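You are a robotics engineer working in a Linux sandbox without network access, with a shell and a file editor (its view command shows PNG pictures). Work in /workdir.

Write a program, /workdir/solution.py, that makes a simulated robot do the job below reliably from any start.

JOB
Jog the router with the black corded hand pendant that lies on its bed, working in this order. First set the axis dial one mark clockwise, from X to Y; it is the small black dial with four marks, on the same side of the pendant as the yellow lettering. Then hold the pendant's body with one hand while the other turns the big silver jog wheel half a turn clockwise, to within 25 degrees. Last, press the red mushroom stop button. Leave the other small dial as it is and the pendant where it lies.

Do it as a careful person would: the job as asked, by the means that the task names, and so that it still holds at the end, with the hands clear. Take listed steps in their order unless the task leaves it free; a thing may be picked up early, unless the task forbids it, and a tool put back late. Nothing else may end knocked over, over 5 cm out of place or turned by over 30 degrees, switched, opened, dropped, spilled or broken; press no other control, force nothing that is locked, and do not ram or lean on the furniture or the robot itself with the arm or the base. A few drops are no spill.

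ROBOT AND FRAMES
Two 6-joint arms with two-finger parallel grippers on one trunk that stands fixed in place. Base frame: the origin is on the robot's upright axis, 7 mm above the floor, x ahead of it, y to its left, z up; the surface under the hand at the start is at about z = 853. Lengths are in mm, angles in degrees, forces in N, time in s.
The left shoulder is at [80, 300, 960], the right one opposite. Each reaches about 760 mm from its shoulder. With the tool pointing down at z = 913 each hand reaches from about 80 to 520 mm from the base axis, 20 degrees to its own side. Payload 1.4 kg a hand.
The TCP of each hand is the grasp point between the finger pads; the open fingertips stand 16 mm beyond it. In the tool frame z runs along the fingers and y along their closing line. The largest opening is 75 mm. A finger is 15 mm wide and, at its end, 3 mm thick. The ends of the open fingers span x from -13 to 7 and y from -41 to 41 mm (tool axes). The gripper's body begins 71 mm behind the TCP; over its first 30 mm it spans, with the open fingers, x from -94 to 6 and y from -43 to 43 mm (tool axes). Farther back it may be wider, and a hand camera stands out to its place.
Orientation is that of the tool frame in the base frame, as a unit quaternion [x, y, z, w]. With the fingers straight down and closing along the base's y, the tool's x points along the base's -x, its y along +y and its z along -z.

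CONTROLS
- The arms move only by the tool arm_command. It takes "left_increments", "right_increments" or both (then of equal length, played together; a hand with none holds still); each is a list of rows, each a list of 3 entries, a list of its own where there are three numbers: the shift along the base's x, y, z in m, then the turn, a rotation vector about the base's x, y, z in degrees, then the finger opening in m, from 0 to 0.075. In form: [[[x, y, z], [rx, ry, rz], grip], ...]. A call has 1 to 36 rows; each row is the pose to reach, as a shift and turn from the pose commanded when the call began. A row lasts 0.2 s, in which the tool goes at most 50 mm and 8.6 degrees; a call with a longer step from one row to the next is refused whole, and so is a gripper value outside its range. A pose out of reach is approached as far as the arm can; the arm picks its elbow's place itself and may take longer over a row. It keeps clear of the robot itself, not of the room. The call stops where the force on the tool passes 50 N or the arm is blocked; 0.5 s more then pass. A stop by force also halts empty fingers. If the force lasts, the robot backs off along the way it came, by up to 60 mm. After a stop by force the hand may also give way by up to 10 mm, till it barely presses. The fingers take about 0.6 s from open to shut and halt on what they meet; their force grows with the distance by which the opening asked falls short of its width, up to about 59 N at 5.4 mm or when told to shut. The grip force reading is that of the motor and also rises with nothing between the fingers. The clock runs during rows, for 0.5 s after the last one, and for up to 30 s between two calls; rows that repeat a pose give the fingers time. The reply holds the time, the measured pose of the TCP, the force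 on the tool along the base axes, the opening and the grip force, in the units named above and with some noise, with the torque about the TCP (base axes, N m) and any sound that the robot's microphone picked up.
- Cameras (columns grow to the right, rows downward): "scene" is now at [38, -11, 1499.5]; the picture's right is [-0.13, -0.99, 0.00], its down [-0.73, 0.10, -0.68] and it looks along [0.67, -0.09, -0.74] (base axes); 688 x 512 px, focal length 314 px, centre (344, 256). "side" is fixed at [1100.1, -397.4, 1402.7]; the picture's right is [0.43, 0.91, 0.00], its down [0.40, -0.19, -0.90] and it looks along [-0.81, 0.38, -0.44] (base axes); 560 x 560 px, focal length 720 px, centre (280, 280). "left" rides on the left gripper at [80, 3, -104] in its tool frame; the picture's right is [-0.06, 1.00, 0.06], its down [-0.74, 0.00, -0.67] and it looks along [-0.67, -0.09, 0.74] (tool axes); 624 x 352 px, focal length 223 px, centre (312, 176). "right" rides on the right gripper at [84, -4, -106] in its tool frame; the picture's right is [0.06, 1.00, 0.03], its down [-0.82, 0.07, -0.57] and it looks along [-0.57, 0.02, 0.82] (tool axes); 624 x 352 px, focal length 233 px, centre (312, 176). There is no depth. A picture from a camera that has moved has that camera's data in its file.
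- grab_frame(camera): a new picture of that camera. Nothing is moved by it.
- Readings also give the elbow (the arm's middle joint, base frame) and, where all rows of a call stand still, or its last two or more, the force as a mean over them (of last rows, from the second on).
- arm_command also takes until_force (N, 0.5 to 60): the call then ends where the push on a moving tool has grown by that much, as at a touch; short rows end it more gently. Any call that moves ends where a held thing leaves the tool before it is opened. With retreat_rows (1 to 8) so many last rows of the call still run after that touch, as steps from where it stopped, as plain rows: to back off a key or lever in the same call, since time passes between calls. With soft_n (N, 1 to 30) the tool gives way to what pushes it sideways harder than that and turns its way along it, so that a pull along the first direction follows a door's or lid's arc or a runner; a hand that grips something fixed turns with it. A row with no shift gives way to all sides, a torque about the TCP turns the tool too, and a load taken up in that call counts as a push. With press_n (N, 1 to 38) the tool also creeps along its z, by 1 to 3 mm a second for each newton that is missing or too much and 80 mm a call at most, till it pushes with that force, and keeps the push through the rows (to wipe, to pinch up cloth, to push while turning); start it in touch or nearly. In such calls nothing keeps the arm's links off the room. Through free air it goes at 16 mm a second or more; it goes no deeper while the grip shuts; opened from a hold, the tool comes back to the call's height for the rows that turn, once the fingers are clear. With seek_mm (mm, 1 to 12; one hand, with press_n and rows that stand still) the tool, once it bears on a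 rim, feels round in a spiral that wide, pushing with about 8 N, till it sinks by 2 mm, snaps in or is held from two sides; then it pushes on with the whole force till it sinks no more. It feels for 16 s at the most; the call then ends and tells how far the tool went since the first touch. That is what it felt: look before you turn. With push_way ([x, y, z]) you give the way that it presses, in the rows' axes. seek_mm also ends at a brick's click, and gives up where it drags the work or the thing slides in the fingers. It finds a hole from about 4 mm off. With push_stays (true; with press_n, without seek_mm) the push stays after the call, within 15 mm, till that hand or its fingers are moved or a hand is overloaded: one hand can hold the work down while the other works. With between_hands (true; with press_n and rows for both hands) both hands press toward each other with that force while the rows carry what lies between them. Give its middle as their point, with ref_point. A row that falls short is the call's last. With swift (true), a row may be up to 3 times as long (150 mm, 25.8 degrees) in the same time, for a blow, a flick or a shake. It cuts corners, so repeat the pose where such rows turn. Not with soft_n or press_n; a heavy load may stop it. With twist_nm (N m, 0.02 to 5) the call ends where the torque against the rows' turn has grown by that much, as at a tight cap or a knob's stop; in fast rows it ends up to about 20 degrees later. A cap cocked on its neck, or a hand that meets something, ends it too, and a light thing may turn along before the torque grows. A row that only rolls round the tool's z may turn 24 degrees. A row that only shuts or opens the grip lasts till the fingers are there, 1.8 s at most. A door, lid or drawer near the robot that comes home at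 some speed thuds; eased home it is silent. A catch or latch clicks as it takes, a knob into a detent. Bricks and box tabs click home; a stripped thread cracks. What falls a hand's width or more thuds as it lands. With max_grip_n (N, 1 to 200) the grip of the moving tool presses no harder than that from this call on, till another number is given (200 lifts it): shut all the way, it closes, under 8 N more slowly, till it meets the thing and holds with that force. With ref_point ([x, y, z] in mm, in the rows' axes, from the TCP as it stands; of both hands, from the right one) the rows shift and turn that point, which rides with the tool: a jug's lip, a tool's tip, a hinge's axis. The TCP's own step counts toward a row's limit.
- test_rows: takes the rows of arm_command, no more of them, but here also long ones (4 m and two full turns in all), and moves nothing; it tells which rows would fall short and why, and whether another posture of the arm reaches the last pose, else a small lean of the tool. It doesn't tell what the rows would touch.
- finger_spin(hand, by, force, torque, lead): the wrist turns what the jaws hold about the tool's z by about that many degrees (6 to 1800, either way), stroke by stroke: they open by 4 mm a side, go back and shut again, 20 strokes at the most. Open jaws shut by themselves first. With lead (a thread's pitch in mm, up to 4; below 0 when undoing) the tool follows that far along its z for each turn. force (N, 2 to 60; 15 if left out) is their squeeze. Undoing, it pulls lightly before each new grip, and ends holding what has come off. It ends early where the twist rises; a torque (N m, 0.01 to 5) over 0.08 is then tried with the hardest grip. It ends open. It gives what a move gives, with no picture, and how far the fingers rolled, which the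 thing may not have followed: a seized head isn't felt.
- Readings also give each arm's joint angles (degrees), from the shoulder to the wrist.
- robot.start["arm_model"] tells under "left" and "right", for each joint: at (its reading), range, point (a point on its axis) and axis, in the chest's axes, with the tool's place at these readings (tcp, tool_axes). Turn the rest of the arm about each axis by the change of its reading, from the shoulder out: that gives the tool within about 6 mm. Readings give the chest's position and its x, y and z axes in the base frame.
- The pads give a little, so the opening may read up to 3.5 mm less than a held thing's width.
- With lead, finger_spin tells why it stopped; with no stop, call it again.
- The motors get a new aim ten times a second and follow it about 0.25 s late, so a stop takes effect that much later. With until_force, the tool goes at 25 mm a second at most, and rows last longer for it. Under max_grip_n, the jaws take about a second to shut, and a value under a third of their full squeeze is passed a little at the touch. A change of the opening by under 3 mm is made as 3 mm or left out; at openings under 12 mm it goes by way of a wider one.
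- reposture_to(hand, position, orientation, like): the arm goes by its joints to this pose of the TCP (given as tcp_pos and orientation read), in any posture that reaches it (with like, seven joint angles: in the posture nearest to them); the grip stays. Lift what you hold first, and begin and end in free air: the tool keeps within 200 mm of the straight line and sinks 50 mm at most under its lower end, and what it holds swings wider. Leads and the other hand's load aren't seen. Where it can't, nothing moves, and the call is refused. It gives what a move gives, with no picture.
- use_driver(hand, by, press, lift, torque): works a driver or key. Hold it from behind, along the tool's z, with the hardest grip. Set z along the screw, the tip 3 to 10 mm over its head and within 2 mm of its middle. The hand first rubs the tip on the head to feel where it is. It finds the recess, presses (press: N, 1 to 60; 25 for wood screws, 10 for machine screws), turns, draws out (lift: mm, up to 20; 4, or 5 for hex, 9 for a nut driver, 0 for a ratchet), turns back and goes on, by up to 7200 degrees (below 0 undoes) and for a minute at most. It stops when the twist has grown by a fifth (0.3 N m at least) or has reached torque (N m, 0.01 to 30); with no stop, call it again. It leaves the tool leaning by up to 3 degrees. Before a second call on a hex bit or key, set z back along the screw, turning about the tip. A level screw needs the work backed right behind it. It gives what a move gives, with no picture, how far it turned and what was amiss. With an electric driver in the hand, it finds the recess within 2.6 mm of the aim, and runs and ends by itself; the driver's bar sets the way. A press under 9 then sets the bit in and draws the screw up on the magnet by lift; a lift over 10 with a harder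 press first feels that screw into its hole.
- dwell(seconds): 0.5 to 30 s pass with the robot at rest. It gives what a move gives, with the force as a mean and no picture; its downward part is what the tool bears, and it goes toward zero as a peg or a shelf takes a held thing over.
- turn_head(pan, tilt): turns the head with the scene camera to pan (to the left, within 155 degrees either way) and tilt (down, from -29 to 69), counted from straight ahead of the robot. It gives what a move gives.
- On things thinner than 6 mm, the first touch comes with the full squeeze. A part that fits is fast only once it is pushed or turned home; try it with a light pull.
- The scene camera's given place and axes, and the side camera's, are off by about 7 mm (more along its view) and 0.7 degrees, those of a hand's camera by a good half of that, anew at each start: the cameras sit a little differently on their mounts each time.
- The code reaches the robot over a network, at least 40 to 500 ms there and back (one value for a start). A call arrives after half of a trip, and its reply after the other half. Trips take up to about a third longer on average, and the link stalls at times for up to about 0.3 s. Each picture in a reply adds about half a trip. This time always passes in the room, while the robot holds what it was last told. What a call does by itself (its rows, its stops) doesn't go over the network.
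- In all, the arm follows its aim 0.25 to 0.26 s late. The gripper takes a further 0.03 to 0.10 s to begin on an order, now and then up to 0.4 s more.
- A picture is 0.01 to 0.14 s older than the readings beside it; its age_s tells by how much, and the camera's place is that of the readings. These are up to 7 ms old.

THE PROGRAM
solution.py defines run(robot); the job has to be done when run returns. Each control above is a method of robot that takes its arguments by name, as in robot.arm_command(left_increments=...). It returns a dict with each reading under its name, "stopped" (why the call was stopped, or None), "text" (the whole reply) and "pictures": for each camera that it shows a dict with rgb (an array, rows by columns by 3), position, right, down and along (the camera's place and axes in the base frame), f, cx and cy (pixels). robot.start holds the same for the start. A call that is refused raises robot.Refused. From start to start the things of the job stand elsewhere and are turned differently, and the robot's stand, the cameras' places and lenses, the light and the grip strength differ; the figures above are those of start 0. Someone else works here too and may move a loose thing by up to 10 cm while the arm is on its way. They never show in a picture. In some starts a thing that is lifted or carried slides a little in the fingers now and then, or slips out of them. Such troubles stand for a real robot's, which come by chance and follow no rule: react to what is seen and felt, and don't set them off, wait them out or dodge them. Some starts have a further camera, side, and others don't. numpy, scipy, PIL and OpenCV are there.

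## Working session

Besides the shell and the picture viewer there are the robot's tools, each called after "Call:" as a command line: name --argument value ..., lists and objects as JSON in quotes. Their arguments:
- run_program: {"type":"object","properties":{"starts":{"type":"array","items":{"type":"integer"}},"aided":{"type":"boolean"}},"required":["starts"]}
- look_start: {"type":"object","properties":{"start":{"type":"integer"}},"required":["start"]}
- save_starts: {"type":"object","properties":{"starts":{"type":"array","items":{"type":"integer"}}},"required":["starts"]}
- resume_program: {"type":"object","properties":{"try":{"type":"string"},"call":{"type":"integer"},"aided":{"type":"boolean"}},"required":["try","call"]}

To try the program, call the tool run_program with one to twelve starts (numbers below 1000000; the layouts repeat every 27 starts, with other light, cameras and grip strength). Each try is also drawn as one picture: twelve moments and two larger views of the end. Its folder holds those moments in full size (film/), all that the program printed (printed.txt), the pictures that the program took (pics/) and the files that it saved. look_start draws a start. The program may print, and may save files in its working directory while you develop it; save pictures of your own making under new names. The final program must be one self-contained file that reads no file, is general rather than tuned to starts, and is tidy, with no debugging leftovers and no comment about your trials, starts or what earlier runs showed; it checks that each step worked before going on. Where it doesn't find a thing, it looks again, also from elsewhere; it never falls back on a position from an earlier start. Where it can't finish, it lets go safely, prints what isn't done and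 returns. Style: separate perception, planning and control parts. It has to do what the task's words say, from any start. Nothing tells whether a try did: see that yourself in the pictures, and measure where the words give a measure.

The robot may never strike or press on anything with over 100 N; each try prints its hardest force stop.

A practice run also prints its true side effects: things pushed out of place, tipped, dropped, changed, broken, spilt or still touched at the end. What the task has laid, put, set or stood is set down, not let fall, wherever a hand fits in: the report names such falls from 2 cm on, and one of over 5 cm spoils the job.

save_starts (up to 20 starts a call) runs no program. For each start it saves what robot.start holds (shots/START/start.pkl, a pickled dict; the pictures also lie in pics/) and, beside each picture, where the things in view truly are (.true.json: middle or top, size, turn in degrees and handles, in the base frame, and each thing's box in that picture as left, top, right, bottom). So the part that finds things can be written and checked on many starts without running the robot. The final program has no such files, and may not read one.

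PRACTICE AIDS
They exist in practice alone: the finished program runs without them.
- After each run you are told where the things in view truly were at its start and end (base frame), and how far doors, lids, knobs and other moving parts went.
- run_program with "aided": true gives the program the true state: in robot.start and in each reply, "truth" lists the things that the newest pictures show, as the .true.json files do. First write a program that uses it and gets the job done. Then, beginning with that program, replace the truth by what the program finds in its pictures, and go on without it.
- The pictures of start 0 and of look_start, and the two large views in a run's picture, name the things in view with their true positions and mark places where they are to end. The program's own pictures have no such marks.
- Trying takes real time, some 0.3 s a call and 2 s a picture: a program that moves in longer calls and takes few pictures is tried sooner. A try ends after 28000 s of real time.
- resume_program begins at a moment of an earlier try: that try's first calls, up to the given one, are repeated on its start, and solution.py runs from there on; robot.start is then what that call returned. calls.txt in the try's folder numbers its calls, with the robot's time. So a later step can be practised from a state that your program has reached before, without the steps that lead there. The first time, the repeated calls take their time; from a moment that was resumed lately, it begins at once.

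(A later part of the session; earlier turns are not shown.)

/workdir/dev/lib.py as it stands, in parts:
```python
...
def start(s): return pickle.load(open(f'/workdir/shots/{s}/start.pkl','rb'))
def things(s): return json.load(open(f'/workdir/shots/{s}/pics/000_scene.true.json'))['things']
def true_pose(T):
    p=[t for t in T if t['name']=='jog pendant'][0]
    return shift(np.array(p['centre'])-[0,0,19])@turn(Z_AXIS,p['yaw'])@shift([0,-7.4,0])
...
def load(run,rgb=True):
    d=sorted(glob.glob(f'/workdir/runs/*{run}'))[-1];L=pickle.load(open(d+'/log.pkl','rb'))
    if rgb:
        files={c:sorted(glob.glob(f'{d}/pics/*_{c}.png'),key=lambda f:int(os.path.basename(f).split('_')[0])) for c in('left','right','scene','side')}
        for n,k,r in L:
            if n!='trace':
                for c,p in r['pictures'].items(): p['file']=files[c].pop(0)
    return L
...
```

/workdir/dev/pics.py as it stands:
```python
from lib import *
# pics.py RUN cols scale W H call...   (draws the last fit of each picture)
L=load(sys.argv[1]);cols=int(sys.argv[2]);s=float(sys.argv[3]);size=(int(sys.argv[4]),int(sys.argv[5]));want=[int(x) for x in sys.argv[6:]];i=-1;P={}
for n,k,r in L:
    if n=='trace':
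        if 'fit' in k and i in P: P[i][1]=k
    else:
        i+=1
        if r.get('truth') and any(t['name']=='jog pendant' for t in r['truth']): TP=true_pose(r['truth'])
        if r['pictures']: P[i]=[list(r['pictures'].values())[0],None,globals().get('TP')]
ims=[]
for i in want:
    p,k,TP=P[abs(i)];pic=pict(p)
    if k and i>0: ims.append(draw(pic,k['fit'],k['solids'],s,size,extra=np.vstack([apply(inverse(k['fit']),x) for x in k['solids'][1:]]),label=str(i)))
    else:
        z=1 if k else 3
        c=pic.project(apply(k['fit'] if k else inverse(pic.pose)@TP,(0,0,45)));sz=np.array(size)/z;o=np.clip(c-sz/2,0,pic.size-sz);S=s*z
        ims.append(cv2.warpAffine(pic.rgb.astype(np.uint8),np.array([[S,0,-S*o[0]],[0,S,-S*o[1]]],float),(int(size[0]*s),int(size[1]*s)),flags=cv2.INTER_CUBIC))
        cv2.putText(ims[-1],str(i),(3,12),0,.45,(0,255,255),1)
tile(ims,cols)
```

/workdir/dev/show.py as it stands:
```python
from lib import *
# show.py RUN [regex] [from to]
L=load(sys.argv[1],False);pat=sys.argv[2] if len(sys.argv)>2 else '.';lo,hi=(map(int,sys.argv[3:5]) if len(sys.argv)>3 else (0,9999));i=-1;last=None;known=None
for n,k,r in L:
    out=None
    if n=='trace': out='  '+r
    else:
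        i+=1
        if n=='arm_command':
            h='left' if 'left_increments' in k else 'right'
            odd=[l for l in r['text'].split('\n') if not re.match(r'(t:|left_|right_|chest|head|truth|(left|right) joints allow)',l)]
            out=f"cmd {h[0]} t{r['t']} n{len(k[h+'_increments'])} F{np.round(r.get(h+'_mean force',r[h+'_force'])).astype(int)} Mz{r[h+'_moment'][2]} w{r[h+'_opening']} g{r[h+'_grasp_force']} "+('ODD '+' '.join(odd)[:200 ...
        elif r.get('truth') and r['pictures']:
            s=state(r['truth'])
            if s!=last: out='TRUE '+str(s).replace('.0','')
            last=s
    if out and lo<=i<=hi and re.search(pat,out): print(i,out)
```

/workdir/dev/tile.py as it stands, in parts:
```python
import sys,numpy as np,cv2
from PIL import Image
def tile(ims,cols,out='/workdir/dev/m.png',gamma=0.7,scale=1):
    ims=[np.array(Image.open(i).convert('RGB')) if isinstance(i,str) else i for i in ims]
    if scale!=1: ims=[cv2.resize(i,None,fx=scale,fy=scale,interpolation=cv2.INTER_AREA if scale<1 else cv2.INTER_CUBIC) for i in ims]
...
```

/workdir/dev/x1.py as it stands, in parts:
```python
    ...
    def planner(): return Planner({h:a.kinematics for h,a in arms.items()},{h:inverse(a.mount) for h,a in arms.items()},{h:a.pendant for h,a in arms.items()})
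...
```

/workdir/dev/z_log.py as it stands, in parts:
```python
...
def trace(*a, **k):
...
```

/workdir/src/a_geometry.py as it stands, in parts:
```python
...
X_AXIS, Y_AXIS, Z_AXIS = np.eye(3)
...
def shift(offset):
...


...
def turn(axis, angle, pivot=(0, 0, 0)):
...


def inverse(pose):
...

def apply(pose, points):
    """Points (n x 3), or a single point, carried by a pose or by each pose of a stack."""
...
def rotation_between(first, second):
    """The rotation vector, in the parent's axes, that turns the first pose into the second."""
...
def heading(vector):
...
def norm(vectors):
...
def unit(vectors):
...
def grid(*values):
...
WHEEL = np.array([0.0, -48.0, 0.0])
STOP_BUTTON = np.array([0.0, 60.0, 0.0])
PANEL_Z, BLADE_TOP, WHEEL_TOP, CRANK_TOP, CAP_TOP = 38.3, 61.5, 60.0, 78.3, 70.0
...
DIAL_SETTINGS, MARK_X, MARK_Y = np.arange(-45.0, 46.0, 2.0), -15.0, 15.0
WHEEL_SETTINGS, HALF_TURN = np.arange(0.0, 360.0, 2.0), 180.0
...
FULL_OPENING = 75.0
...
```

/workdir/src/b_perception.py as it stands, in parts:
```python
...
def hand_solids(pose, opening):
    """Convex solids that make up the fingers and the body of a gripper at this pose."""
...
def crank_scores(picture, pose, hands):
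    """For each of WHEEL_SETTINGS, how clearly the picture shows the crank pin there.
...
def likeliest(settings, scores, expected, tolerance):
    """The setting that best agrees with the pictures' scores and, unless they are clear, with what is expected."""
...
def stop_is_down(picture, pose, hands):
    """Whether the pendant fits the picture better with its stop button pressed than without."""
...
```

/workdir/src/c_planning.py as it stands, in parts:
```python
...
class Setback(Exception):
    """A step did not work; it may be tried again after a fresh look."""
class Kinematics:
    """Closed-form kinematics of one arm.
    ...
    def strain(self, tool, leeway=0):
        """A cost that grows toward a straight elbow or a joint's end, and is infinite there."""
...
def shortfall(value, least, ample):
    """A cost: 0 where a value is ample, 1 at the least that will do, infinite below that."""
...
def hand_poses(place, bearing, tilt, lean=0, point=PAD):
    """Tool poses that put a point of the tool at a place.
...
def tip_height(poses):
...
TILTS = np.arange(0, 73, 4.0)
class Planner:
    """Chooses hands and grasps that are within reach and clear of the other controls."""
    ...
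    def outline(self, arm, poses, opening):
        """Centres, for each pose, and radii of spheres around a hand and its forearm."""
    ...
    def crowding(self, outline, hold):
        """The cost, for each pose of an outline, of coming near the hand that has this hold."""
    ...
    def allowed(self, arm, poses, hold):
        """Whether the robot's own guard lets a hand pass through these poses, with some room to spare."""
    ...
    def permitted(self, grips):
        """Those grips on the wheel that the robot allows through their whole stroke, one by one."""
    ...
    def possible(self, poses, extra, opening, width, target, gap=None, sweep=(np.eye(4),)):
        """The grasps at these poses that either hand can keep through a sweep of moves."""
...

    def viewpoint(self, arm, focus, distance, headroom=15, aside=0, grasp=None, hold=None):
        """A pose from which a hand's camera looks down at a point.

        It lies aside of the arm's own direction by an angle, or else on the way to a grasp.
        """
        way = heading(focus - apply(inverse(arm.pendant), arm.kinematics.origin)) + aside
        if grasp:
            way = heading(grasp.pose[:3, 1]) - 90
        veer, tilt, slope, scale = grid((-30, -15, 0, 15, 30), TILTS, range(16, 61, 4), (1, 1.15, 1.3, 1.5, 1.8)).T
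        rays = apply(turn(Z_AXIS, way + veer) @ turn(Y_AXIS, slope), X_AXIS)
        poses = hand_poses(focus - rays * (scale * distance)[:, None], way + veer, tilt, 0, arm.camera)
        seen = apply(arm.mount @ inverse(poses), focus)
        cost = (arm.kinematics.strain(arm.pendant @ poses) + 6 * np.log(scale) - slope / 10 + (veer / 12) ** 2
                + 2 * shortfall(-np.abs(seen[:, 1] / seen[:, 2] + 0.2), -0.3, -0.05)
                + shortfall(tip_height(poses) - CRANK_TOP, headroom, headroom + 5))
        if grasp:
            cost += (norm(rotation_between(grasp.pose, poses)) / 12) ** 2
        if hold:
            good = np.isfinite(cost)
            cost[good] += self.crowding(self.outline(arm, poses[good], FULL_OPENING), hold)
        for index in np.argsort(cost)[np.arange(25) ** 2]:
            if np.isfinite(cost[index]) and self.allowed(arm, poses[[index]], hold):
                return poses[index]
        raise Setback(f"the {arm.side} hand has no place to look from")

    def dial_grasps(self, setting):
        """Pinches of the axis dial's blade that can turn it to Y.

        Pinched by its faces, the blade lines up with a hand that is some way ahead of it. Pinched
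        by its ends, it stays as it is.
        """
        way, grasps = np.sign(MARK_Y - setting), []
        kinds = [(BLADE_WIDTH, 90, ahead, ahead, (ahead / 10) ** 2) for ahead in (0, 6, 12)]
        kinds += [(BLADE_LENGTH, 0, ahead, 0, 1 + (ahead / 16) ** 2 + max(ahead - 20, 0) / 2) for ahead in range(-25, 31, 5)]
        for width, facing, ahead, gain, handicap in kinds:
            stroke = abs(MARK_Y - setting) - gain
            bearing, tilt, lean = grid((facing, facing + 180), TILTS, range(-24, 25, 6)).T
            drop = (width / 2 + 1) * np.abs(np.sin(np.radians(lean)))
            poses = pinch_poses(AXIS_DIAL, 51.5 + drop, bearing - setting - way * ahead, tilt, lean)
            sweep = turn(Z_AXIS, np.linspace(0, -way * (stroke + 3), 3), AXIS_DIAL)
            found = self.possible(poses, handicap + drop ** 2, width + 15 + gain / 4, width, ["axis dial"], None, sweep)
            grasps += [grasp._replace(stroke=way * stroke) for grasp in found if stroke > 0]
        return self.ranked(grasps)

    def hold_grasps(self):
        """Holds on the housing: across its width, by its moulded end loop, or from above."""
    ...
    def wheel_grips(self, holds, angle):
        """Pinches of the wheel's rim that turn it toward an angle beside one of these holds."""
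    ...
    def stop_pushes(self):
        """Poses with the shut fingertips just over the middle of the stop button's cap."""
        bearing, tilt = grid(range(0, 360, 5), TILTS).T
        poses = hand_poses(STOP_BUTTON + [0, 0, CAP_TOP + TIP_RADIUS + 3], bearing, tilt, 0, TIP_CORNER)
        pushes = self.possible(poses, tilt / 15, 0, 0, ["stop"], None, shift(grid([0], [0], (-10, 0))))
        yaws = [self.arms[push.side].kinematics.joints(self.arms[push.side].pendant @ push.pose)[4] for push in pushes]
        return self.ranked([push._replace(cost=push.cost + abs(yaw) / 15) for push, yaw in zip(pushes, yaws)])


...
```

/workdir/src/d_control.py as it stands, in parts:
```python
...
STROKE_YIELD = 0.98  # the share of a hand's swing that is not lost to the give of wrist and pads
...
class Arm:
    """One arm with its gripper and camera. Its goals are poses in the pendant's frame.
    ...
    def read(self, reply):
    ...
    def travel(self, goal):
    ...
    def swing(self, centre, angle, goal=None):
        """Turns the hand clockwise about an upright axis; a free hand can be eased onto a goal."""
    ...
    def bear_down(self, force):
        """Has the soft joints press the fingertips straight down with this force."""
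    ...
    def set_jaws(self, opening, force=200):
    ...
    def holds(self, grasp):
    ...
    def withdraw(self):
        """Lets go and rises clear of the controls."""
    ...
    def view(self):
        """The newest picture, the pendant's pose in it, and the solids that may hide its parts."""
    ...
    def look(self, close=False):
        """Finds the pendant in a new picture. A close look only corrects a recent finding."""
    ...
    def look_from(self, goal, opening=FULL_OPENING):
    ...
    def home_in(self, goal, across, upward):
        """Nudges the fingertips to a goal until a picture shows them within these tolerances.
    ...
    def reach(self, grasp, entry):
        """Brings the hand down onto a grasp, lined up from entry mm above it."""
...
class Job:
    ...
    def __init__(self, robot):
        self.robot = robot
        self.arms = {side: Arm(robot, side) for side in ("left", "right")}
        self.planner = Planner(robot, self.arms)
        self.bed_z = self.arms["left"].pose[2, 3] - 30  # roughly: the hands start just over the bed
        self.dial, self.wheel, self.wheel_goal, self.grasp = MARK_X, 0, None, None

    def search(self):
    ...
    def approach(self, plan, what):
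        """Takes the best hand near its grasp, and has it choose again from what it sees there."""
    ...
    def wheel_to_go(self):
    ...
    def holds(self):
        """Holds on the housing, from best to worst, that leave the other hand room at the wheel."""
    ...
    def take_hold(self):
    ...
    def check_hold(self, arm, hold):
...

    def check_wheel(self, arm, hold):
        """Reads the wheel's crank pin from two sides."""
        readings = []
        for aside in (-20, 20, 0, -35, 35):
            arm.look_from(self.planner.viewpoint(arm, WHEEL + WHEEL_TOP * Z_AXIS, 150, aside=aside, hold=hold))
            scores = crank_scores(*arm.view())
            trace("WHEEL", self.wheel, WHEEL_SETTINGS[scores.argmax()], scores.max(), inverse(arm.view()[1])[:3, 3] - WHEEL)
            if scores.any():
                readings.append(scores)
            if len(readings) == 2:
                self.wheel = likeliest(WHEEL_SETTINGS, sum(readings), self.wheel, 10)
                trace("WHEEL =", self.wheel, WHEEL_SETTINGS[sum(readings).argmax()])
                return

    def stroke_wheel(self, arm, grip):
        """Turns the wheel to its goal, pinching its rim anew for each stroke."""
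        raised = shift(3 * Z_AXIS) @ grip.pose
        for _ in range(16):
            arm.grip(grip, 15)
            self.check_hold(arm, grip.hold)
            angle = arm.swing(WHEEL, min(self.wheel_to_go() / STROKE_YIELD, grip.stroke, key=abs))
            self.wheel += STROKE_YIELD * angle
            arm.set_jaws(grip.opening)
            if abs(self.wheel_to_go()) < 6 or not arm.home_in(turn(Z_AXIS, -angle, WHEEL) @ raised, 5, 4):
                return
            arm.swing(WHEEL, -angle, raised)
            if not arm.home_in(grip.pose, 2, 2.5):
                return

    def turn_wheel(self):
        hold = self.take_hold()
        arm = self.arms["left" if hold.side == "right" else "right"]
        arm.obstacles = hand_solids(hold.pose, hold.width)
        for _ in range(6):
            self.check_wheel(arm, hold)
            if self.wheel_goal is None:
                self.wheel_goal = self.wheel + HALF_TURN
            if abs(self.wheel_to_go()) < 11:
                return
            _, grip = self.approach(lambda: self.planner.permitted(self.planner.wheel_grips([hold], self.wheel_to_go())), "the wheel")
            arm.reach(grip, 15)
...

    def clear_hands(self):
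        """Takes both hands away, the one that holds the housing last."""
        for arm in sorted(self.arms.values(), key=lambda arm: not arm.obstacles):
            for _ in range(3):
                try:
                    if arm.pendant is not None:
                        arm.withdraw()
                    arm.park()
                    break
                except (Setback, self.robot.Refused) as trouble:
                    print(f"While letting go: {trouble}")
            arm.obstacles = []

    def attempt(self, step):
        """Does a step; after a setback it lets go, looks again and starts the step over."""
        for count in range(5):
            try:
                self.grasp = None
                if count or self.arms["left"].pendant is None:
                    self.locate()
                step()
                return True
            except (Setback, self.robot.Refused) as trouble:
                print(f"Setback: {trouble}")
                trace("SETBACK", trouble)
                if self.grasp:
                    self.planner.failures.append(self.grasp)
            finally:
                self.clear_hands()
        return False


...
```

```bash
cd /workdir/dev && python3 show.py 012_start5 . 115 131 | cut -c1-170; python3 show.py 012_start5 . 153 161 | cut -c1-170;  python3 show.py 012_start5 . 176 190 | cut -c1-170; grep -h "" /dev/null; for s in 2 4 6 9 11 12 13 14 15; do echo $s; python3 show.py 012_start$s 'press|  stop' | cut -c1-100 | tail -4; done
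```

```text
115   look left fine 87.2 316 0.4 [0.8 -5.9 6.5] [-0.7 2.7 -0.6]
115   REACH left 0 3.7 48.0 [-24.2 41.7 51.5 34.1 -0.1 1.0]
116 cmd l t230.4 n4 F[-8  2 -1] Mz0.07 w0.0 g40.7 
116   travel left [1.9 4.8 1.3]
117   look left fine 84.8 297 0.4 [-0.2 3.4 -0.6] [0.2 0.3 0.5]
117   home left [1.1 8.3 -9.0] 7.7 [0.0 0.0 0.0]
118 cmd l t233.0 n4 F[-7  3 -2] Mz0.0 w0.0 g40.7 
119   look left close 86.0 315 0.4 [-0.3 0.2 -0.5] [0.1 -0.2 0.1]
119   home left [-2.6 0.5 -3.0] -0.7 [-2.2 0.4 -2.5]
119   home left [-1.9 0.4 -11.0] -0.7 [0.0 0.0 0.0]
120 cmd l t235.5 n4 F[-1  0  1] Mz0.04 w0.0 g40.1 
121   look left close 85.1 329 0.3 [-0.3 -0.6 -0.1] [-0.0 0.1 -0.1]
121   home left [-1.9 0.3 -5.5] -0.7 [-1.6 0.9 -5.3]
122 cmd l t237.9 n3 F[-10   4  -2] Mz0.06 w0.0 g40.4 
123   look left close 86.1 344 0.3 [-0.1 -0.0 -0.4] [0.0 0.0 -0.2]
123   home left [-0.5 -0.5 0.6] -0.7 [-2.1 0.4 -4.2]
124 cmd l t240.6 n5 F[-5  2  3] Mz0.0 w0.0 g40.8 
124   press 3 [-0.5 -0.1 2.2] [-4.8, 2.5, 2.8]
125 cmd l t242.5 n5 F[-3  2  5] Mz-0.06 w0.0 g40.7 
125   press 6 [-2.8 0.5 3.9] [-3.1, 2.0, 5.4]
126 cmd l t244.4 n5 F[4 1 9] Mz0.02 w0.0 g40.6 
126   press 10 [9.8 -15.9 37.9] [3.9, 0.6, 8.9]
127 cmd l t246.2 n5 F[-4  3 11] Mz-0.01 w0.0 g40.7 
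127   press 15 [12.1 -15.9 41.0] [-3.8, 3.4, 10.7]
128 cmd l t248.1 n5 F[ 4 -1 17] Mz0.0 w0.0 g40.8 
128   press 21 [14.2 -16.3 45.3] [3.9, -0.8, 16.6]
129 cmd l t249.9 n5 F[ 0  2 20] Mz0.0 w0.0 g40.5 
129   press 28 [15.8 -15.4 48.4] [0.0, 1.6, 19.6]
130 cmd l t252.3 n5 F[-11   6   1] Mz-0.01 w0.0 g41.1 ODD stops so far: 1 stopped in row 5 (left hand): the arm was blocked (hand on something outside); the commanded pos
130   SETBACK the left arm was stopped: stopped in row 5 (left hand): the arm was blocked (hand on something outside); the commanded pose is now the measured one
131 cmd l t255.3 n10 F[ 6 -2  0] Mz0.02 w0.0 g41.2 ODD stops so far: 1
153 cmd r t298.4 n2 F[-2  0  1] Mz-0.04 w0.0 g41.0 ODD stops so far: 1
154   look right close 73.6 132 0.3 [0.0 -0.4 0.2] [-0.2 0.1 -0.1]
154   home right [-0.9 0.2 -1.5] 0.5 [-2.2 0.1 -7.1]
155 cmd r t301.0 n5 F[1 1 4] Mz0.0 w0.0 g41.4 ODD stops so far: 1
155   press 3 [-1.4 0.6 3.6] [0.9, 0.7, 4.2]
156 cmd r t302.9 n5 F[3 1 8] Mz0.02 w0.0 g42.0 ODD stops so far: 1
156   press 6 [-3.5 6.4 6.1] [2.7, 0.9, 7.7]
157 cmd r t304.9 n5 F[4 1 9] Mz-0.01 w0.0 g41.5 ODD stops so far: 1
157   press 10 [2.2 16.1 31.9] [3.6, 1.3, 8.8]
158 cmd r t306.7 n5 F[-2 -3 10] Mz0.09 w0.0 g41.8 ODD stops so far: 1
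158   press 15 [3.7 17.0 34.8] [-1.8, -2.7, 10.3]
159 cmd r t308.6 n5 F[ 4  1 18] Mz0.03 w0.0 g41.6 ODD stops so far: 1
159   press 21 [5.7 18.9 39.3] [3.6, 1.0, 17.7]
160 cmd r t311.0 n5 F[-11  -7   6] Mz0.0 w0.0 g41.5 ODD stops so far: 2 stopped in row 5 (right hand): the arm was blocked (hand on something outside); the commanded pose
160   SETBACK the right arm was stopped: stopped in row 5 (right hand): the arm was blocked (hand on something outside); the commanded pose is now the measured one
161 cmd r t313.8 n10 F[ 2  1 -2] Mz-0.06 w0.0 g41.9 ODD stops so far: 2
176   look left close 85.2 337 0.3 [-0.1 0.3 -0.4] [0.0 -0.4 -0.3]
176   home left [-0.7 1.1 -0.7] 0.7 [-0.5 0.7 -0.3]
176   home left [-0.1 1.0 -8.6] 0.7 [0.0 0.0 0.0]
177 cmd l t350.8 n3 F[-3  1  2] Mz0.04 w0.0 g45.6 ODD stops so far: 2
178   look left close 85.9 346 0.3 [-0.5 -0.2 -0.3] [-0.1 0.1 -0.1]
178   home left [0.3 -0.4 0.6] -0.3 [0.7 -0.2 0.8]
179 cmd l t353.5 n5 F[-1  0  3] Mz-0.03 w0.0 g44.8 ODD stops so far: 2
179   press 3 [-0.5 0.3 1.8] [-0.7, 0.4, 3.2]
180 cmd l t355.4 n5 F[-1  0  7] Mz-0.04 w0.0 g45.0 ODD stops so far: 2
180   press 6 [-0.2 0.2 3.5] [-1.4, 0.2, 7.1]
181 cmd l t357.2 n5 F[ 3 -2 12] Mz-0.01 w0.0 g45.3 ODD stops so far: 2
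181   press 10 [0.6 0.4 5.4] [2.8, -2.0, 12.1]
182 cmd l t359.1 n5 F[ 2  0 16] Mz-0.03 w0.0 g45.3 ODD stops so far: 2
182   press 15 [2.0 0.4 8.6] [2.2, -0.4, 16.5]
183 cmd l t361.1 n5 F[ 1 -1 20] Mz-0.07 w0.0 g45.4 ODD heard: click stops so far: 2
183   press 21 [5.5 0.0 17.5] [0.8, -0.9, 19.6]
184 cmd l t363.7 n9 F[-10   5  -3] Mz-0.05 w0.0 g45.5 ODD stops so far: 2
185 cmd l t366.6 n10 F[ 4 -2 -1] Mz0.01 w0.0 g46.0 ODD stops so far: 2
186 cmd l t368.5 n5 F[ 7 -2  2] Mz-0.04 w74.5 g0.0 ODD stops so far: 2
186   travel left [-2.8 -2.5 -3.9]
187 TRUE ([592, 7, 880], -28, 0, 15, -0, 176.4, 4.5)
187   look left fine 80.6 257 0.6 [1.6 -3.2 2.9] [0.2 0.0 -0.4]
187   stop 91.0 80.2
188 cmd l t373.4 n14 F[ 1 -1  0] Mz-0.02 w74.5 g0.1 ODD stops so far: 2
2
133   press 3 [-0.6 -0.5 2.5] [-0.9, 0.0, 2.4]
134   press 6 [0.9 -1.4 7.5] [2.0, -1.7, 6.4]
138   stop 78.7 65.9
4
134   press 3 [3.1 -1.2 6.3] [-0.9, 0.7, 3.7]
138   stop 85.5 72.2
6
137   press 3 [1.8 -0.6 5.9] [-3.0, 2.4, 1.2]
141   stop 72.6 69.6
9
138   press 10 [0.8 0.4 4.6] [-3.7, 1.4, 10.6]
139   press 15 [2.2 -0.8 6.8] [-1.5, 0.9, 15.7]
140   press 21 [4.8 -2.2 15.0] [-2.6, 0.1, 20.9]
144   stop 83.2 66.7
11
154   press 3 [-2.0 -0.2 3.4] [-6.9, 4.3, 3.4]
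155   press 6 [-1.6 1.9 8.5] [3.8, -1.5, 6.1]
159   stop 85.3 69.4
12
214   press 3 [2.1 -0.6 2.0] [-5.6, -2.7, 3.8]
215   press 6 [3.1 0.7 6.9] [-0.7, -1.3, 6.8]
219   stop 90.2 76.1
13
137   press 10 [0.7 0.9 3.8] [1.6, 0.3, 13.3]
138   press 15 [1.8 1.1 5.3] [-3.7, -1.1, 13.2]
139   press 21 [4.1 1.6 11.2] [-0.2, 0.4, 20.4]
143   stop 78.8 69.2
14
248   press 3 [2.0 -2.6 5.9] [2.5, -1.2, 5.3]
252   stop 82.7 66.7
15
147   press 10 [0.9 -0.2 4.4] [-3.8, -2.1, 9.4]
148   press 15 [2.5 0.4 6.4] [-2.7, -0.4, 13.2]
149   press 21 [4.3 1.2 13.1] [-2.6, -0.7, 18.1]
153   stop 87.6 71.7
```

```bash
cd /workdir/dev && python3 pics.py 012_start14 3 1.3 360 240 76 112 196 && cp m.png m1.png && python3 pics.py 012_start12 3 1.3 360 240 157 && python3 -c "
from PIL import Image
a=Image.open('m1.png');b=Image.open('m.png');c=Image.new('RGB',(a.width,a.height+b.height));c.paste(a,(0,0));c.paste(b,(0,a.height));c.save('m.png')"
```

```text
(no output)
```

View /workdir/dev/m.png

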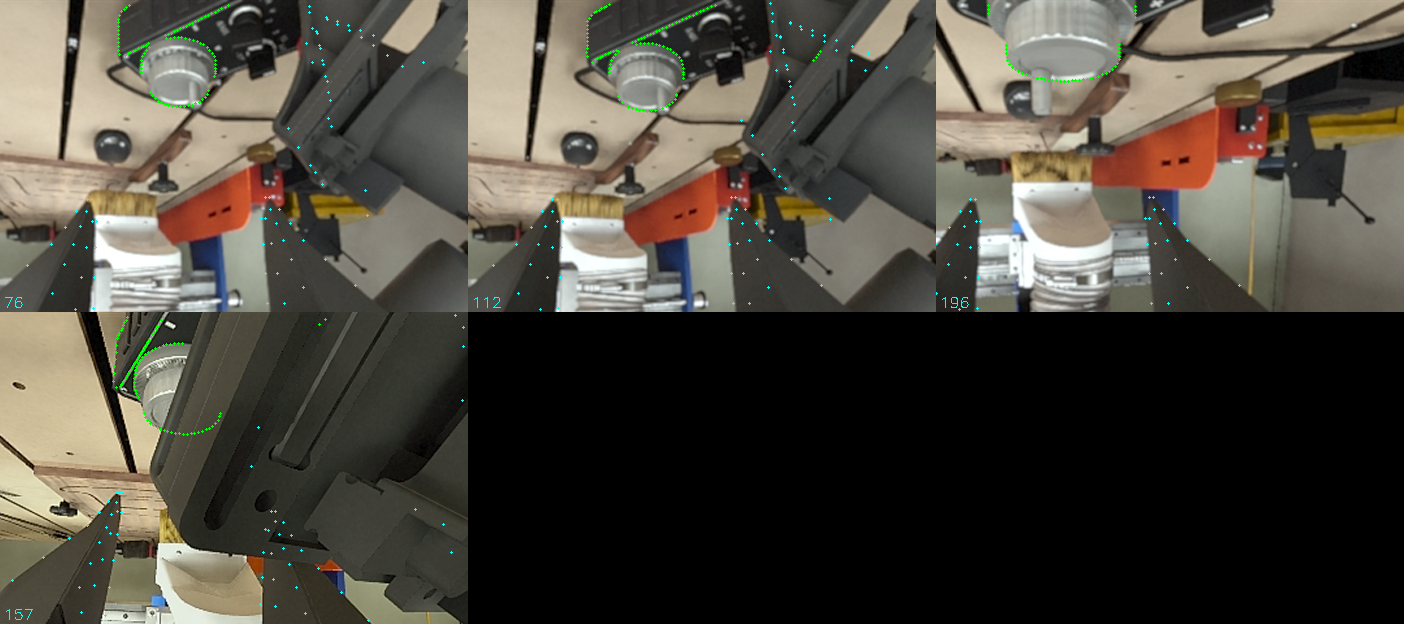

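```bash
cd /workdir/dev && python3 pics.py 012_start5 3 2.2 200 170 123 154 178 && cat > j.py <<'E'
from lib import *
L=load(sys.argv[1],False);lo,hi=map(int,sys.argv[2:4]);i=-1
for n,k,r in L:
    if n=='trace': continue
    i+=1
    if n=='arm_command' and lo<=i<=hi:
        h='left' if 'left_increments' in k else 'right';row=k[h+'_increments'][-1]
        print(i,h,r[h+'_joint angles'],r[h+'_tcp_pos'],r[h+'_force'],np.array(row[0])*1000,np.array(row[1]))
E
python3 j.py 012_start5 116 128; python3 j.py 012_start5 145 158; python3 j.py 012_start5 175 183
```

```text
116 left [24.7, 40.0, 0.0, 65.5, 19.9, 89.9, -1.6] [616.6, 45.4, 979.3] [-7.9, 2.4, -1.0] [27.5 -5.6 -8.6] [-1.9 -3.2 -2. ]
118 left [23.8, 40.7, 0.0, 65.3, 20.2, 89.6, -1.6] [620.0, 53.2, 972.9] [-6.6, 2.6, -1.8] [ 0.7  8.3 -9.4] [0.6 1.4 0.7]
120 left [23.8, 41.2, 0.0, 65.3, 20.3, 89.6, -1.6] [619.8, 52.7, 967.3] [-1.2, -0.2, 0.9] [ -2.4  -1.2 -10.8] [ 0.6  1.3 -0.2]
122 left [23.8, 41.7, 0.0, 65.2, 20.9, 89.6, -1.6] [618.5, 53.4, 960.9] [-9.9, 3.9, -2.1] [-1.8  0.2 -5.3] [ 0.4  0.8 -0. ]
124 left [23.9, 42.1, 0.0, 64.8, 21.3, 89.8, -1.5] [618.5, 53.0, 959.4] [-4.8, 2.5, 2.8] [-13.4   7.7 -31.6] [2.3 5.1 0.6]
125 left [23.9, 42.4, 0.0, 64.8, 20.6, 90.0, -1.4] [620.7, 52.3, 957.6] [-3.1, 2.0, 5.4] [-13.2   5.8 -25. ] [2.  4.5 0. ]
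126 left [23.3, 43.8, 0.0, 66.3, 23.8, 90.9, -1.6] [609.1, 68.0, 924.4] [3.9, 0.6, 8.9] [-19.7   8.6 -31.3] [2.6 6.  0. ]
127 left [23.3, 43.8, 0.0, 66.6, 24.0, 90.8, -1.6] [606.9, 68.0, 921.4] [-3.8, 3.4, 10.7] [-26.4  10.9 -30.9] [ 2.8  6.9 -0. ]
128 left [23.3, 43.5, 0.0, 68.1, 23.0, 90.6, -1.5] [604.8, 68.4, 917.1] [3.9, -0.8, 16.6] [-33.8  14.2 -31.3] [3.4 8.2 0. ]
145 right [30.8, 49.6, 0.0, 60.0, 10.7, 87.8, 4.0] [619.6, 44.8, 945.8] [-6.1, -2.9, -1.2] [  3.9  -3.6 -10.3] [-0.3  0.4 -0.4]
147 right [30.6, 49.5, 0.0, 60.1, 11.4, 87.8, 3.9] [618.7, 42.0, 944.9] [3.8, 3.3, -2.1] [-0.5 -3.2 16.1] [ 0.4 -0.7 -0.2]
149 right [30.6, 49.6, 0.0, 60.1, 11.5, 88.0, 3.9] [619.1, 40.8, 942.8] [-5.4, -3.5, -0.2] [ -0.4  -1.5 -19.2] [-1.   1.6 -0.1]
151 right [30.6, 49.6, 0.0, 60.1, 11.4, 88.0, 3.8] [619.1, 40.7, 942.8] [-2.1, -1.2, 1.1] [-0.7 -0.4 -3.3] [-0.2  0.4 -0. ]
153 right [30.5, 49.8, 0.0, 60.0, 11.8, 87.9, 3.8] [619.3, 39.6, 941.1] [-2.2, 0.0, 1.3] [-0.8 -0.6 -3.3] [-0.3  0.4 -0. ]
155 right [30.5, 50.0, 0.0, 60.8, 10.8, 88.2, 4.0] [619.8, 39.2, 936.1] [0.9, 0.7, 4.2] [-13.7  -8.3 -36.2] [-3.1  5.2 -0.4]
156 right [30.1, 50.1, 0.0, 60.9, 10.9, 88.9, 3.9] [621.8, 33.6, 933.6] [2.7, 0.9, 7.7] [-13.5  -8.3 -29.4] [-2.8  4.5 -0. ]
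157 right [29.9, 51.5, 0.0, 61.2, 13.3, 89.6, 3.9] [616.6, 24.4, 908.4] [3.6, 1.3, 8.8] [-20.5 -12.3 -36.3] [-3.7  6.1  0. ]
158 right [29.9, 51.3, 0.0, 62.0, 13.0, 89.6, 3.9] [615.1, 23.6, 905.6] [-1.8, -2.7, 10.3] [-28.9 -16.9 -37.7] [-4.3  7.3  0. ]
175 left [24.8, 43.1, 0.0, 58.9, 29.1, 91.5, 0.1] [610.8, 49.9, 970.1] [-0.6, -0.5, 1.6] [ -0.6   6.2 -11.1] [0.8 1.6 0.5]
177 left [24.8, 43.9, 0.0, 58.8, 29.5, 91.5, -0.1] [610.2, 51.0, 960.8] [-2.7, 0.9, 1.5] [-0.1  0.9 -8.5] [0.4 0.8 0.1]
179 left [24.8, 44.3, 0.0, 58.4, 29.5, 91.5, 0.2] [610.9, 50.3, 959.6] [-0.7, 0.4, 3.2] [-11.3   4.9 -24.5] [1.9 4.2 0.3]
180 left [24.8, 44.4, 0.0, 58.3, 29.7, 91.5, 0.3] [610.7, 50.4, 957.9] [-1.4, 0.2, 7.1] [-12.4   5.5 -23.3] [ 1.9  4.2 -0. ]
181 left [24.8, 44.4, 0.0, 58.8, 29.4, 91.4, 0.4] [609.9, 50.2, 956.0] [2.8, -2.0, 12.1] [-18.2   8.1 -28.9] [ 2.5  5.6 -0. ]
182 left [24.8, 44.4, 0.0, 59.3, 29.3, 91.3, 0.4] [608.6, 50.2, 952.9] [2.2, -0.4, 16.5] [-25.   11.2 -32.4] [ 3.1  7.  -0. ]
183 left [24.9, 45.0, 0.0, 59.5, 29.9, 91.1, 0.4] [605.4, 50.5, 944.1] [0.8, -0.9, 19.6] [-32.5  14.7 -33. ] [ 3.7  8.3 -0. ]
```

View /workdir/dev/m.png

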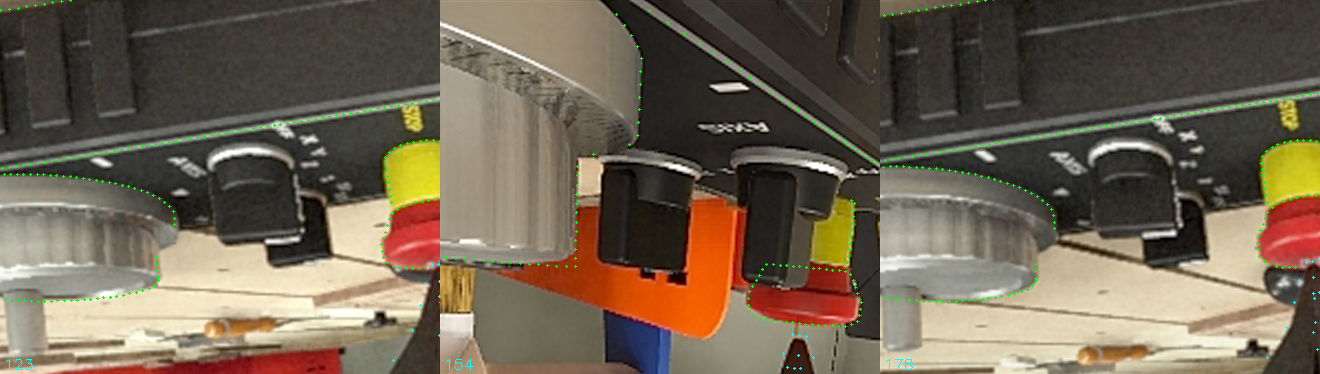

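```bash
cd /workdir && cp -r src src_012 && python3 - <<'E'
import re
p='src/c_planning.py';s=open(p).read()
old=s[s.index("    def viewpoint(self"):s.index("    def dial_grasps")]
new='''    def blindness(self, arm, poses, focus, hold):
        """The cost of what a camera misses from these poses, past its picture's edge or behind a hold."""
        marks = np.vstack([focus, grid((-30, 30), (-80, -30, 30, 80), (0, PANEL_Z))])
        seen = apply(arm.mount @ inverse(poses), marks)
        missed = (np.abs(seen[..., :2]) * arm.picture.focal > 0.9 * arm.picture.centre * seen[..., 2:]).any(-1)
        cost = 2 * shortfall(-np.abs(seen[:, 0, 1] / seen[:, 0, 2] + 0.2), -0.3, -0.05)
        if hold:
            centres, radii = self.outline(self.arms[hold.side], hold.pose, hold.width)
            rays, offsets = apply(poses, arm.camera)[:, None] - marks, centres - marks[:, None]
            along = np.clip(np.einsum("pmi,msi->pms", unit(rays), offsets), 0, norm(rays)[..., None])
            room = (norm(offsets - along[..., None] * unit(rays)[:, :, None]) - radii).min(-1)
            missed |= room < 0
            cost += 4 * shortfall(room[:, 0], 15, 35)
        return cost + 8 * shortfall(1 - missed.mean(1), 0.2, 0.9)

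    def viewpoint(self, arm, focus, distance, headroom=15, aside=0, grasp=None, hold=None):
        """A pose from which a hand's camera looks down at a point.

        It lies aside of the arm's own direction by an angle, or else on the way to a grasp.
        """
        way = heading(focus - apply(inverse(arm.pendant), arm.kinematics.origin)) + aside
        if grasp:
            way = heading(grasp.pose[:3, 1]) - 90
        veer, tilt, slope, scale = grid((-30, -15, 0, 15, 30), TILTS, range(16, 61, 4), (1, 1.15, 1.3, 1.5, 1.8)).T
        rays = apply(turn(Z_AXIS, way + veer) @ turn(Y_AXIS, slope), X_AXIS)
        poses = hand_poses(focus - rays * (scale * distance)[:, None], way + veer, tilt, 0, arm.camera)
        cost = (arm.kinematics.strain(arm.pendant @ poses) + 6 * np.log(scale) - slope / 10 + (veer / 12) ** 2
                + shortfall(tip_height(poses) - CRANK_TOP, headroom, headroom + 5))
        if grasp:
            cost += (norm(rotation_between(grasp.pose, poses)) / 12) ** 2
        good = np.isfinite(cost)
        cost[good] += self.blindness(arm, poses[good], focus, hold)
        if hold:
            good = np.isfinite(cost)
            cost[good] += self.crowding(self.outline(arm, poses[good], FULL_OPENING), hold)
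        for index in np.argsort(cost)[np.arange(25) ** 2]:
            if np.isfinite(cost[index]) and self.allowed(arm, poses[[index]], hold):
                trace("VIEW", cost[index], veer[index], tilt[index], slope[index], scale[index], self.blindness(arm, poses[[index]], focus, hold))
                return poses[index]
        raise Setback(f"the {arm.side} hand has no place to look from")

'''
s=s.replace(old,new)
s=s.replace('''        """Poses with the shut fingertips just over the middle of the stop button's cap."""''','''        """Poses just over the stop button's domed cap, with the fingertips astride its middle."""''')
s=s.replace('pushes = self.possible(poses, tilt / 15, 0, 0, ["stop"]','pushes = self.possible(poses, tilt / 15, 12, 0, ["stop"]')
open(p,'w').write(s)

p='src/d_control.py';s=open(p).read()
old=s[s.index("    def check_wheel(self"):s.index("    def clear_hands")]
new='''    def check_wheel(self, arm, hold):
        """Reads the wheel's crank pin from two sides."""
        readings, arm.opening = [], FULL_OPENING
        for aside in (-20, 20, 0, -35, 35):
            arm.travel(self.planner.viewpoint(arm, WHEEL + WHEEL_TOP * Z_AXIS, 150, aside=aside, hold=hold))
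            scores = arm.look() * crank_scores(*arm.view())
            trace("WHEEL", self.wheel, WHEEL_SETTINGS[scores.argmax()], scores.max(), inverse(arm.view()[1])[:3, 3] - WHEEL)
            if scores.any():
                readings.append(scores)
            if len(readings) == 2:
                self.wheel = likeliest(WHEEL_SETTINGS, sum(readings), self.wheel, 10)
                trace("WHEEL =", self.wheel, WHEEL_SETTINGS[sum(readings).argmax()])
                return
        raise Setback(f"the {arm.side} camera gets no clear view of the wheel")

    def stroke_wheel(self, arm, grip):
        """Turns the wheel toward its goal, pinching its rim anew for each stroke, until a pinch misses."""
        raised = shift(3 * Z_AXIS) @ grip.pose
        for _ in range(16):
            arm.set_jaws(0, 15)
            trace("grip", arm.side, grip.width, arm.width)
            self.check_hold(arm, grip.hold)
            if not arm.holds(grip):
                return
            angle = arm.swing(WHEEL, min(self.wheel_to_go() / STROKE_YIELD, grip.stroke, key=abs))
            self.wheel += STROKE_YIELD * angle
            arm.set_jaws(grip.opening)
            if abs(self.wheel_to_go()) < 6 or not arm.home_in(turn(Z_AXIS, -angle, WHEEL) @ raised, 5, 4):
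                return
            arm.swing(WHEEL, -angle, raised)
            if not arm.home_in(grip.pose, 2, 2.5):
                return

    def turn_wheel(self):
        hold = self.take_hold()
        arm = self.arms["left" if hold.side == "right" else "right"]
        arm.obstacles = hand_solids(hold.pose, hold.width)
        for _ in range(8):
            self.check_wheel(arm, hold)
            if self.wheel_goal is None:
                self.wheel_goal = self.wheel + HALF_TURN
            if abs(self.wheel_to_go()) < 11:
                return
            _, grip = self.approach(lambda: self.planner.permitted(self.planner.wheel_grips([hold], self.wheel_to_go())), "the wheel")
            arm.reach(grip, 15)
            self.stroke_wheel(arm, grip)
            arm.withdraw()
        raise Setback("the wheel does not follow the hand")

    def press_stop(self):
        """Presses the stop button harder and harder until it clicks."""
        arm, push = self.approach(self.planner.stop_pushes, "the stop button")
        if self.stop_touched and stop_is_down(*arm.view()):
            return
        arm.reach(push, 8)
        clicks, self.stop_touched = arm.clicks, True
        for force in (3, 6, 9, 12, 16, 20, 24, 29, 35):
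            arm.bear_down(force)
            trace("press", force, arm.miss(push.pose), arm.miss(push.pose) @ arm.pose[:3, 1], arm.reply[arm.side + "_force"], arm.width)
            if arm.clicks > clicks:
                break
            miss = arm.miss(push.pose)
            if abs(miss @ arm.pose[:3, 1]) > 7 or miss[2] > 25:
                raise Setback("the fingertips slide off the stop button")
        arm.withdraw()
        arm.look_from(self.planner.viewpoint(arm, STOP_BUTTON + PANEL_Z * Z_AXIS, 170))
        if not stop_is_down(*arm.view()):
            raise Setback("the stop button does not stay down")

'''
s=s.replace(old,new)
s=s.replace("        self.dial, self.wheel, self.wheel_goal, self.grasp = MARK_X, 0, None, None\n","        self.dial, self.wheel, self.wheel_goal, self.stop_touched = MARK_X, 0, None, False\n        self.grasp = None\n")
open(p,'w').write(s)
E
cat dev/tplan.py; cd dev; python3 show.py 011_start24 . 257 276 | cut -c1-150
```

```text
from lib import *
from types import SimpleNamespace as NS
st=start(0);K={h:Kinematics(st,h) for h in('left','right')};dx=float(sys.argv[1])
for s in (map(int,sys.argv[2:]) if sys.argv[2:] else range(27)):
    P=shift([dx,0,0])@true_pose(things(s));t=time.time()
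    pl=Planner(None,{h:NS(side=h,kinematics=K[h],camera=np.array([84,0,-106.]),pendant=P) for h in K})
    d=pl.dial_grasps(-15);w=pl.wheel_grips(pl.hold_grasps(),180);e=pl.stop_pushes()
    print(s,'D',desc(d[0],K,P) if d else None,'| H',' '.join(map(str,(desc(w[0].hold,K,P),apply(w[0].hold.pose,TIP_CORNER)[:2].round(),'|',desc(w[0],K,P),w[0].stroke))) if w else None,'S',round(e[0].cost,1) if e else None,round(time.time()-t,1))
257 cmd r t337.2 n6 F[0 0 0] Mz-0.02 w45.4 g15.7 
257   grip right 46.4 45.4
258 cmd r t339.2 n7 F[ 2  1 -1] Mz0.07 w45.4 g15.8 
258   swing 15.0 [1.6 -0.6 0.6] [-0.9 -0.3 0.1] 45.4 12.9
259 cmd r t340.8 n4 F[-6 -3  0] Mz0.04 w68.3 g0.0 
260 TRUE ([685, 32, 878], 56, 0, 14.9, 0, 130.4, 0)
260   look right close 51.2 146 0.3 [-0.2 2.1 -0.2] [-0.2 0.2 0.4]
260   home right [-0.4 2.5 3.5] 2.6 [0.0 0.0 0.0]
261 cmd r t343.2 n7 F[-3 -1 -1] Mz-0.11 w68.3 g0.1 
261   swing -15.1 [2.5 0.8 -11.1] [0.8 1.0 -0.2] 68.3 6.7
262   look right close 54.0 110 0.7 [-0.1 -1.9 0.5] [0.2 -0.6 -0.3]
262   home right [2.5 -1.1 -13.5] -2.3 [0.0 0.0 0.0]
263 cmd r t345.0 n4 F[-4 -2  0] Mz0.02 w68.3 g0.0 
264   look right close 58.0 159 0.4 [-0.1 -0.9 -1.1] [0.0 1.5 0.1]
264   home right [-0.3 -0.4 6.2] -0.1 [-0.3 0.5 7.4]
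265 cmd r t346.5 n3 F[ 2  1 -2] Mz-0.03 w68.3 g0.1 
266   look right close 60.1 167 0.4 [1.4 0.5 4.4] [-0.3 -0.5 -0.1]
266   home right [1.6 1.3 5.8] 0.2 [-0.1 1.3 8.7]
267 cmd r t348.2 n3 F[-6 -3  1] Mz-0.02 w68.3 g0.1 
268   look right close 42.5 70 0.7 [-3.1 0.2 -5.2] [0.6 -1.6 -1.0]
268   home right [-3.6 -0.9 -19.6] 1.6 [-0.6 0.2 -5.8]
269 cmd r t350.2 n5 F[-4 -3  2] Mz0.01 w68.3 g0.0 
270 TRUE ([685, 32, 878], 56, 0, 14.8, 0, 130.4, 0)
270   look right close 55.6 154 0.4 [1.1 0.7 -3.0] [-0.1 2.1 0.8]
270   home right [-0.3 -0.1 6.2] 0.1 [-2.0 -0.8 3.4]
271 cmd r t351.8 n3 F[-3  0 -2] Mz0.01 w68.3 g0.2 
272   look right close 57.1 158 0.4 [0.5 0.3 4.8] [-0.2 -0.1 0.4]
272   home right [1.0 0.6 5.9] -0.1 [-1.5 -0.5 4.5]
273 cmd r t353.3 n3 F[ 7  2 -2] Mz0.01 w68.3 g0.0 
274   look right close 58.7 167 0.4 [-0.3 1.2 1.9] [-0.2 -1.0 0.1]
274   home right [1.0 1.4 -1.3] 0.6 [-0.3 -0.3 1.3]
275 cmd r t359.7 n6 F[0 0 0] Mz0.0 w0.0 g0.1 
275   grip right 46.4 0.0
275   SETBACK the right fingers met 0.0 mm, not 46 mm
276 cmd r t362.4 n10 F[ 1  1 -3] Mz-0.05 w0.0 g0.1 
```

```bash
cd /workdir && sed -i 's/for count in range(5):\n            try/X/' src/d_control.py && python3 - <<'E'
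p='/workdir/src/d_control.py';s=open(p).read()
s=s.replace("        for count in range(5):\n            try:","        for count in range(7):\n            try:")
open(p,'w').write(s)
E
cat > dev/tview.py <<'E'
from lib import *
from types import SimpleNamespace as NS
st=start(0);K={h:Kinematics(st,h) for h in('left','right')}
A={h:Arm(NS(start=st),h) for h in K}
def trace(*a,**k):
    if a[0]=='VIEW': print('   ',' '.join(f'{float(np.ravel(x)[0]):.1f}' for x in a[1:]),end=' |')
for s in (map(int,sys.argv[1:]) if sys.argv[1:] else range(27)):
    P=true_pose(things(s));t=time.time()
    for a in A.values(): a.pendant=P
    pl=Planner(None,A);pl.allowed=lambda *a:True
    w=pl.wheel_grips(pl.hold_grasps(),180)[0];print(s,end=' ');t=time.time()
    for aside in(-20,20):
        try: pl.viewpoint(A[w.side],WHEEL+WHEEL_TOP*Z_AXIS,150,aside=aside,hold=w.hold)
        except Setback: print('NONE',end=' ')
    try: pl.viewpoint(A[w.side],WHEEL+45*Z_AXIS,190,headroom=25,grasp=w,hold=w.hold)
    except Setback: print('NONE',end=' ')
    print(round(time.time()-t,1))
E
cd dev && python3 tview.py
```

```text
0 0.4
1 0.1
2 0.2
3 0.2
4 0.2
5 0.2
6 0.4
7 0.2
8 NONE 0.3
9 0.3
10 0.3
11 0.2
12 0.2
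13 0.3
14 0.1
15 0.3
16 0.3
17 0.3
18 0.3
19 0.1
20 0.2
21 0.2
22 0.1
23 0.2
24 0.1
25 0.4
26 0.2
```

```bash
cd /workdir/dev && sed -i 's/^for s in/import lib;lib.trace=trace\nfor s in/' tview.py && python3 tview.py
```

```text
0     -2.7 0.0 28.0 40.0 1.1 0.4 |    -2.7 0.0 28.0 40.0 1.1 0.4 |    -2.8 0.0 28.0 40.0 1.1 0.4 |0.4
1     3.1 0.0 56.0 16.0 1.8 0.4 |    2.4 0.0 56.0 16.0 1.8 0.1 |    0.7 0.0 60.0 16.0 1.1 0.5 |0.1
2     -1.7 0.0 48.0 24.0 1.0 0.7 |    -2.3 0.0 48.0 24.0 1.0 0.1 |    -2.4 0.0 44.0 32.0 1.0 0.5 |0.3
3     0.4 0.0 48.0 20.0 1.3 0.5 |    0.6 0.0 44.0 20.0 1.5 0.0 |    2.4 0.0 52.0 20.0 1.3 1.5 |0.1
4     -1.6 0.0 52.0 20.0 1.0 0.4 |    -2.0 0.0 48.0 24.0 1.0 0.1 |    -2.3 0.0 48.0 28.0 1.0 0.5 |0.2
5     -2.3 0.0 48.0 24.0 1.0 0.1 |    -2.3 0.0 48.0 24.0 1.0 0.1 |    -2.3 0.0 44.0 32.0 1.0 0.5 |0.3
6     -3.8 0.0 16.0 52.0 1.1 0.4 |    -3.8 0.0 16.0 52.0 1.1 0.4 |    -4.1 0.0 16.0 56.0 1.0 1.2 |0.5
7     -0.4 0.0 44.0 24.0 1.3 0.4 |    -0.4 0.0 44.0 24.0 1.3 0.4 |    -0.1 0.0 44.0 28.0 1.1 1.2 |0.2
8     6.3 -15.0 36.0 20.0 1.8 0.1 |NONE     2.1 0.0 44.0 20.0 1.8 0.3 |0.3
9     1.2 0.0 44.0 28.0 1.1 1.7 |    -1.3 0.0 44.0 24.0 1.1 0.1 |    -1.4 0.0 52.0 24.0 1.0 0.8 |0.3
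10     -1.1 0.0 36.0 32.0 1.3 0.5 |    -0.1 0.0 32.0 28.0 1.5 0.0 |    -0.7 0.0 44.0 28.0 1.1 1.2 |0.3
11     -1.2 0.0 56.0 16.0 1.0 0.4 |    -1.4 0.0 56.0 16.0 1.0 0.2 |    -1.6 0.0 52.0 24.0 1.0 0.5 |0.2
12     3.6 15.0 48.0 24.0 1.1 2.9 |    -0.4 0.0 48.0 24.0 1.1 0.7 |    0.8 0.0 60.0 16.0 1.0 0.6 |0.2
13     -0.8 0.0 40.0 28.0 1.3 0.4 |    -0.5 0.0 36.0 28.0 1.3 0.1 |    0.1 0.0 40.0 28.0 1.3 0.5 |0.2
14     3.3 15.0 48.0 24.0 1.5 0.4 |    0.1 0.0 52.0 16.0 1.3 0.0 |    -0.8 0.0 60.0 16.0 1.0 0.6 |0.1
15     -0.1 0.0 36.0 28.0 1.5 0.0 |    2.9 -15.0 28.0 28.0 1.8 0.1 |    1.4 0.0 48.0 20.0 1.5 0.5 |0.3
16     -3.0 0.0 40.0 32.0 1.0 0.2 |    -3.1 0.0 36.0 36.0 1.0 0.1 |    -3.3 0.0 36.0 40.0 1.0 0.5 |0.4
17     -1.0 0.0 36.0 28.0 1.3 0.1 |    0.4 0.0 28.0 32.0 1.8 0.0 |    2.2 0.0 52.0 20.0 1.3 1.3 |0.3
18     -0.2 0.0 28.0 40.0 1.8 0.0 |    -1.8 0.0 28.0 44.0 1.5 0.1 |    0.5 0.0 56.0 20.0 1.0 0.8 |0.3
19     12.4 30.0 56.0 16.0 1.0 3.7 |    5.6 0.0 56.0 16.0 1.0 3.1 |    3.6 0.0 60.0 16.0 1.5 0.5 |0.1
20     1.9 15.0 48.0 20.0 1.1 1.0 |    -1.2 0.0 52.0 20.0 1.0 0.7 |    -1.2 0.0 56.0 20.0 1.0 0.6 |0.2
21     3.8 15.0 52.0 20.0 1.0 3.1 |    0.5 0.0 52.0 20.0 1.0 1.1 |    0.6 0.0 60.0 16.0 1.0 0.6 |0.2
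22     1.2 0.0 56.0 16.0 1.5 0.1 |    1.1 0.0 56.0 16.0 1.5 0.1 |    -0.7 0.0 60.0 16.0 1.0 0.5 |0.1
23     -1.3 0.0 56.0 16.0 1.0 0.2 |    -1.4 0.0 56.0 16.0 1.0 0.2 |    -1.6 0.0 52.0 24.0 1.0 0.5 |0.2
24     3.7 15.0 56.0 16.0 1.8 0.1 |    3.1 0.0 60.0 16.0 1.8 0.8 |    1.0 0.0 60.0 16.0 1.3 0.5 |0.1
25     -3.0 0.0 40.0 32.0 1.0 0.1 |    -3.0 0.0 40.0 32.0 1.0 0.1 |    -3.2 0.0 36.0 40.0 1.0 0.5 |0.4
26     -0.4 0.0 44.0 24.0 1.3 0.4 |    1.0 0.0 36.0 28.0 1.8 0.0 |    1.4 0.0 48.0 20.0 1.5 0.5 |0.2
```

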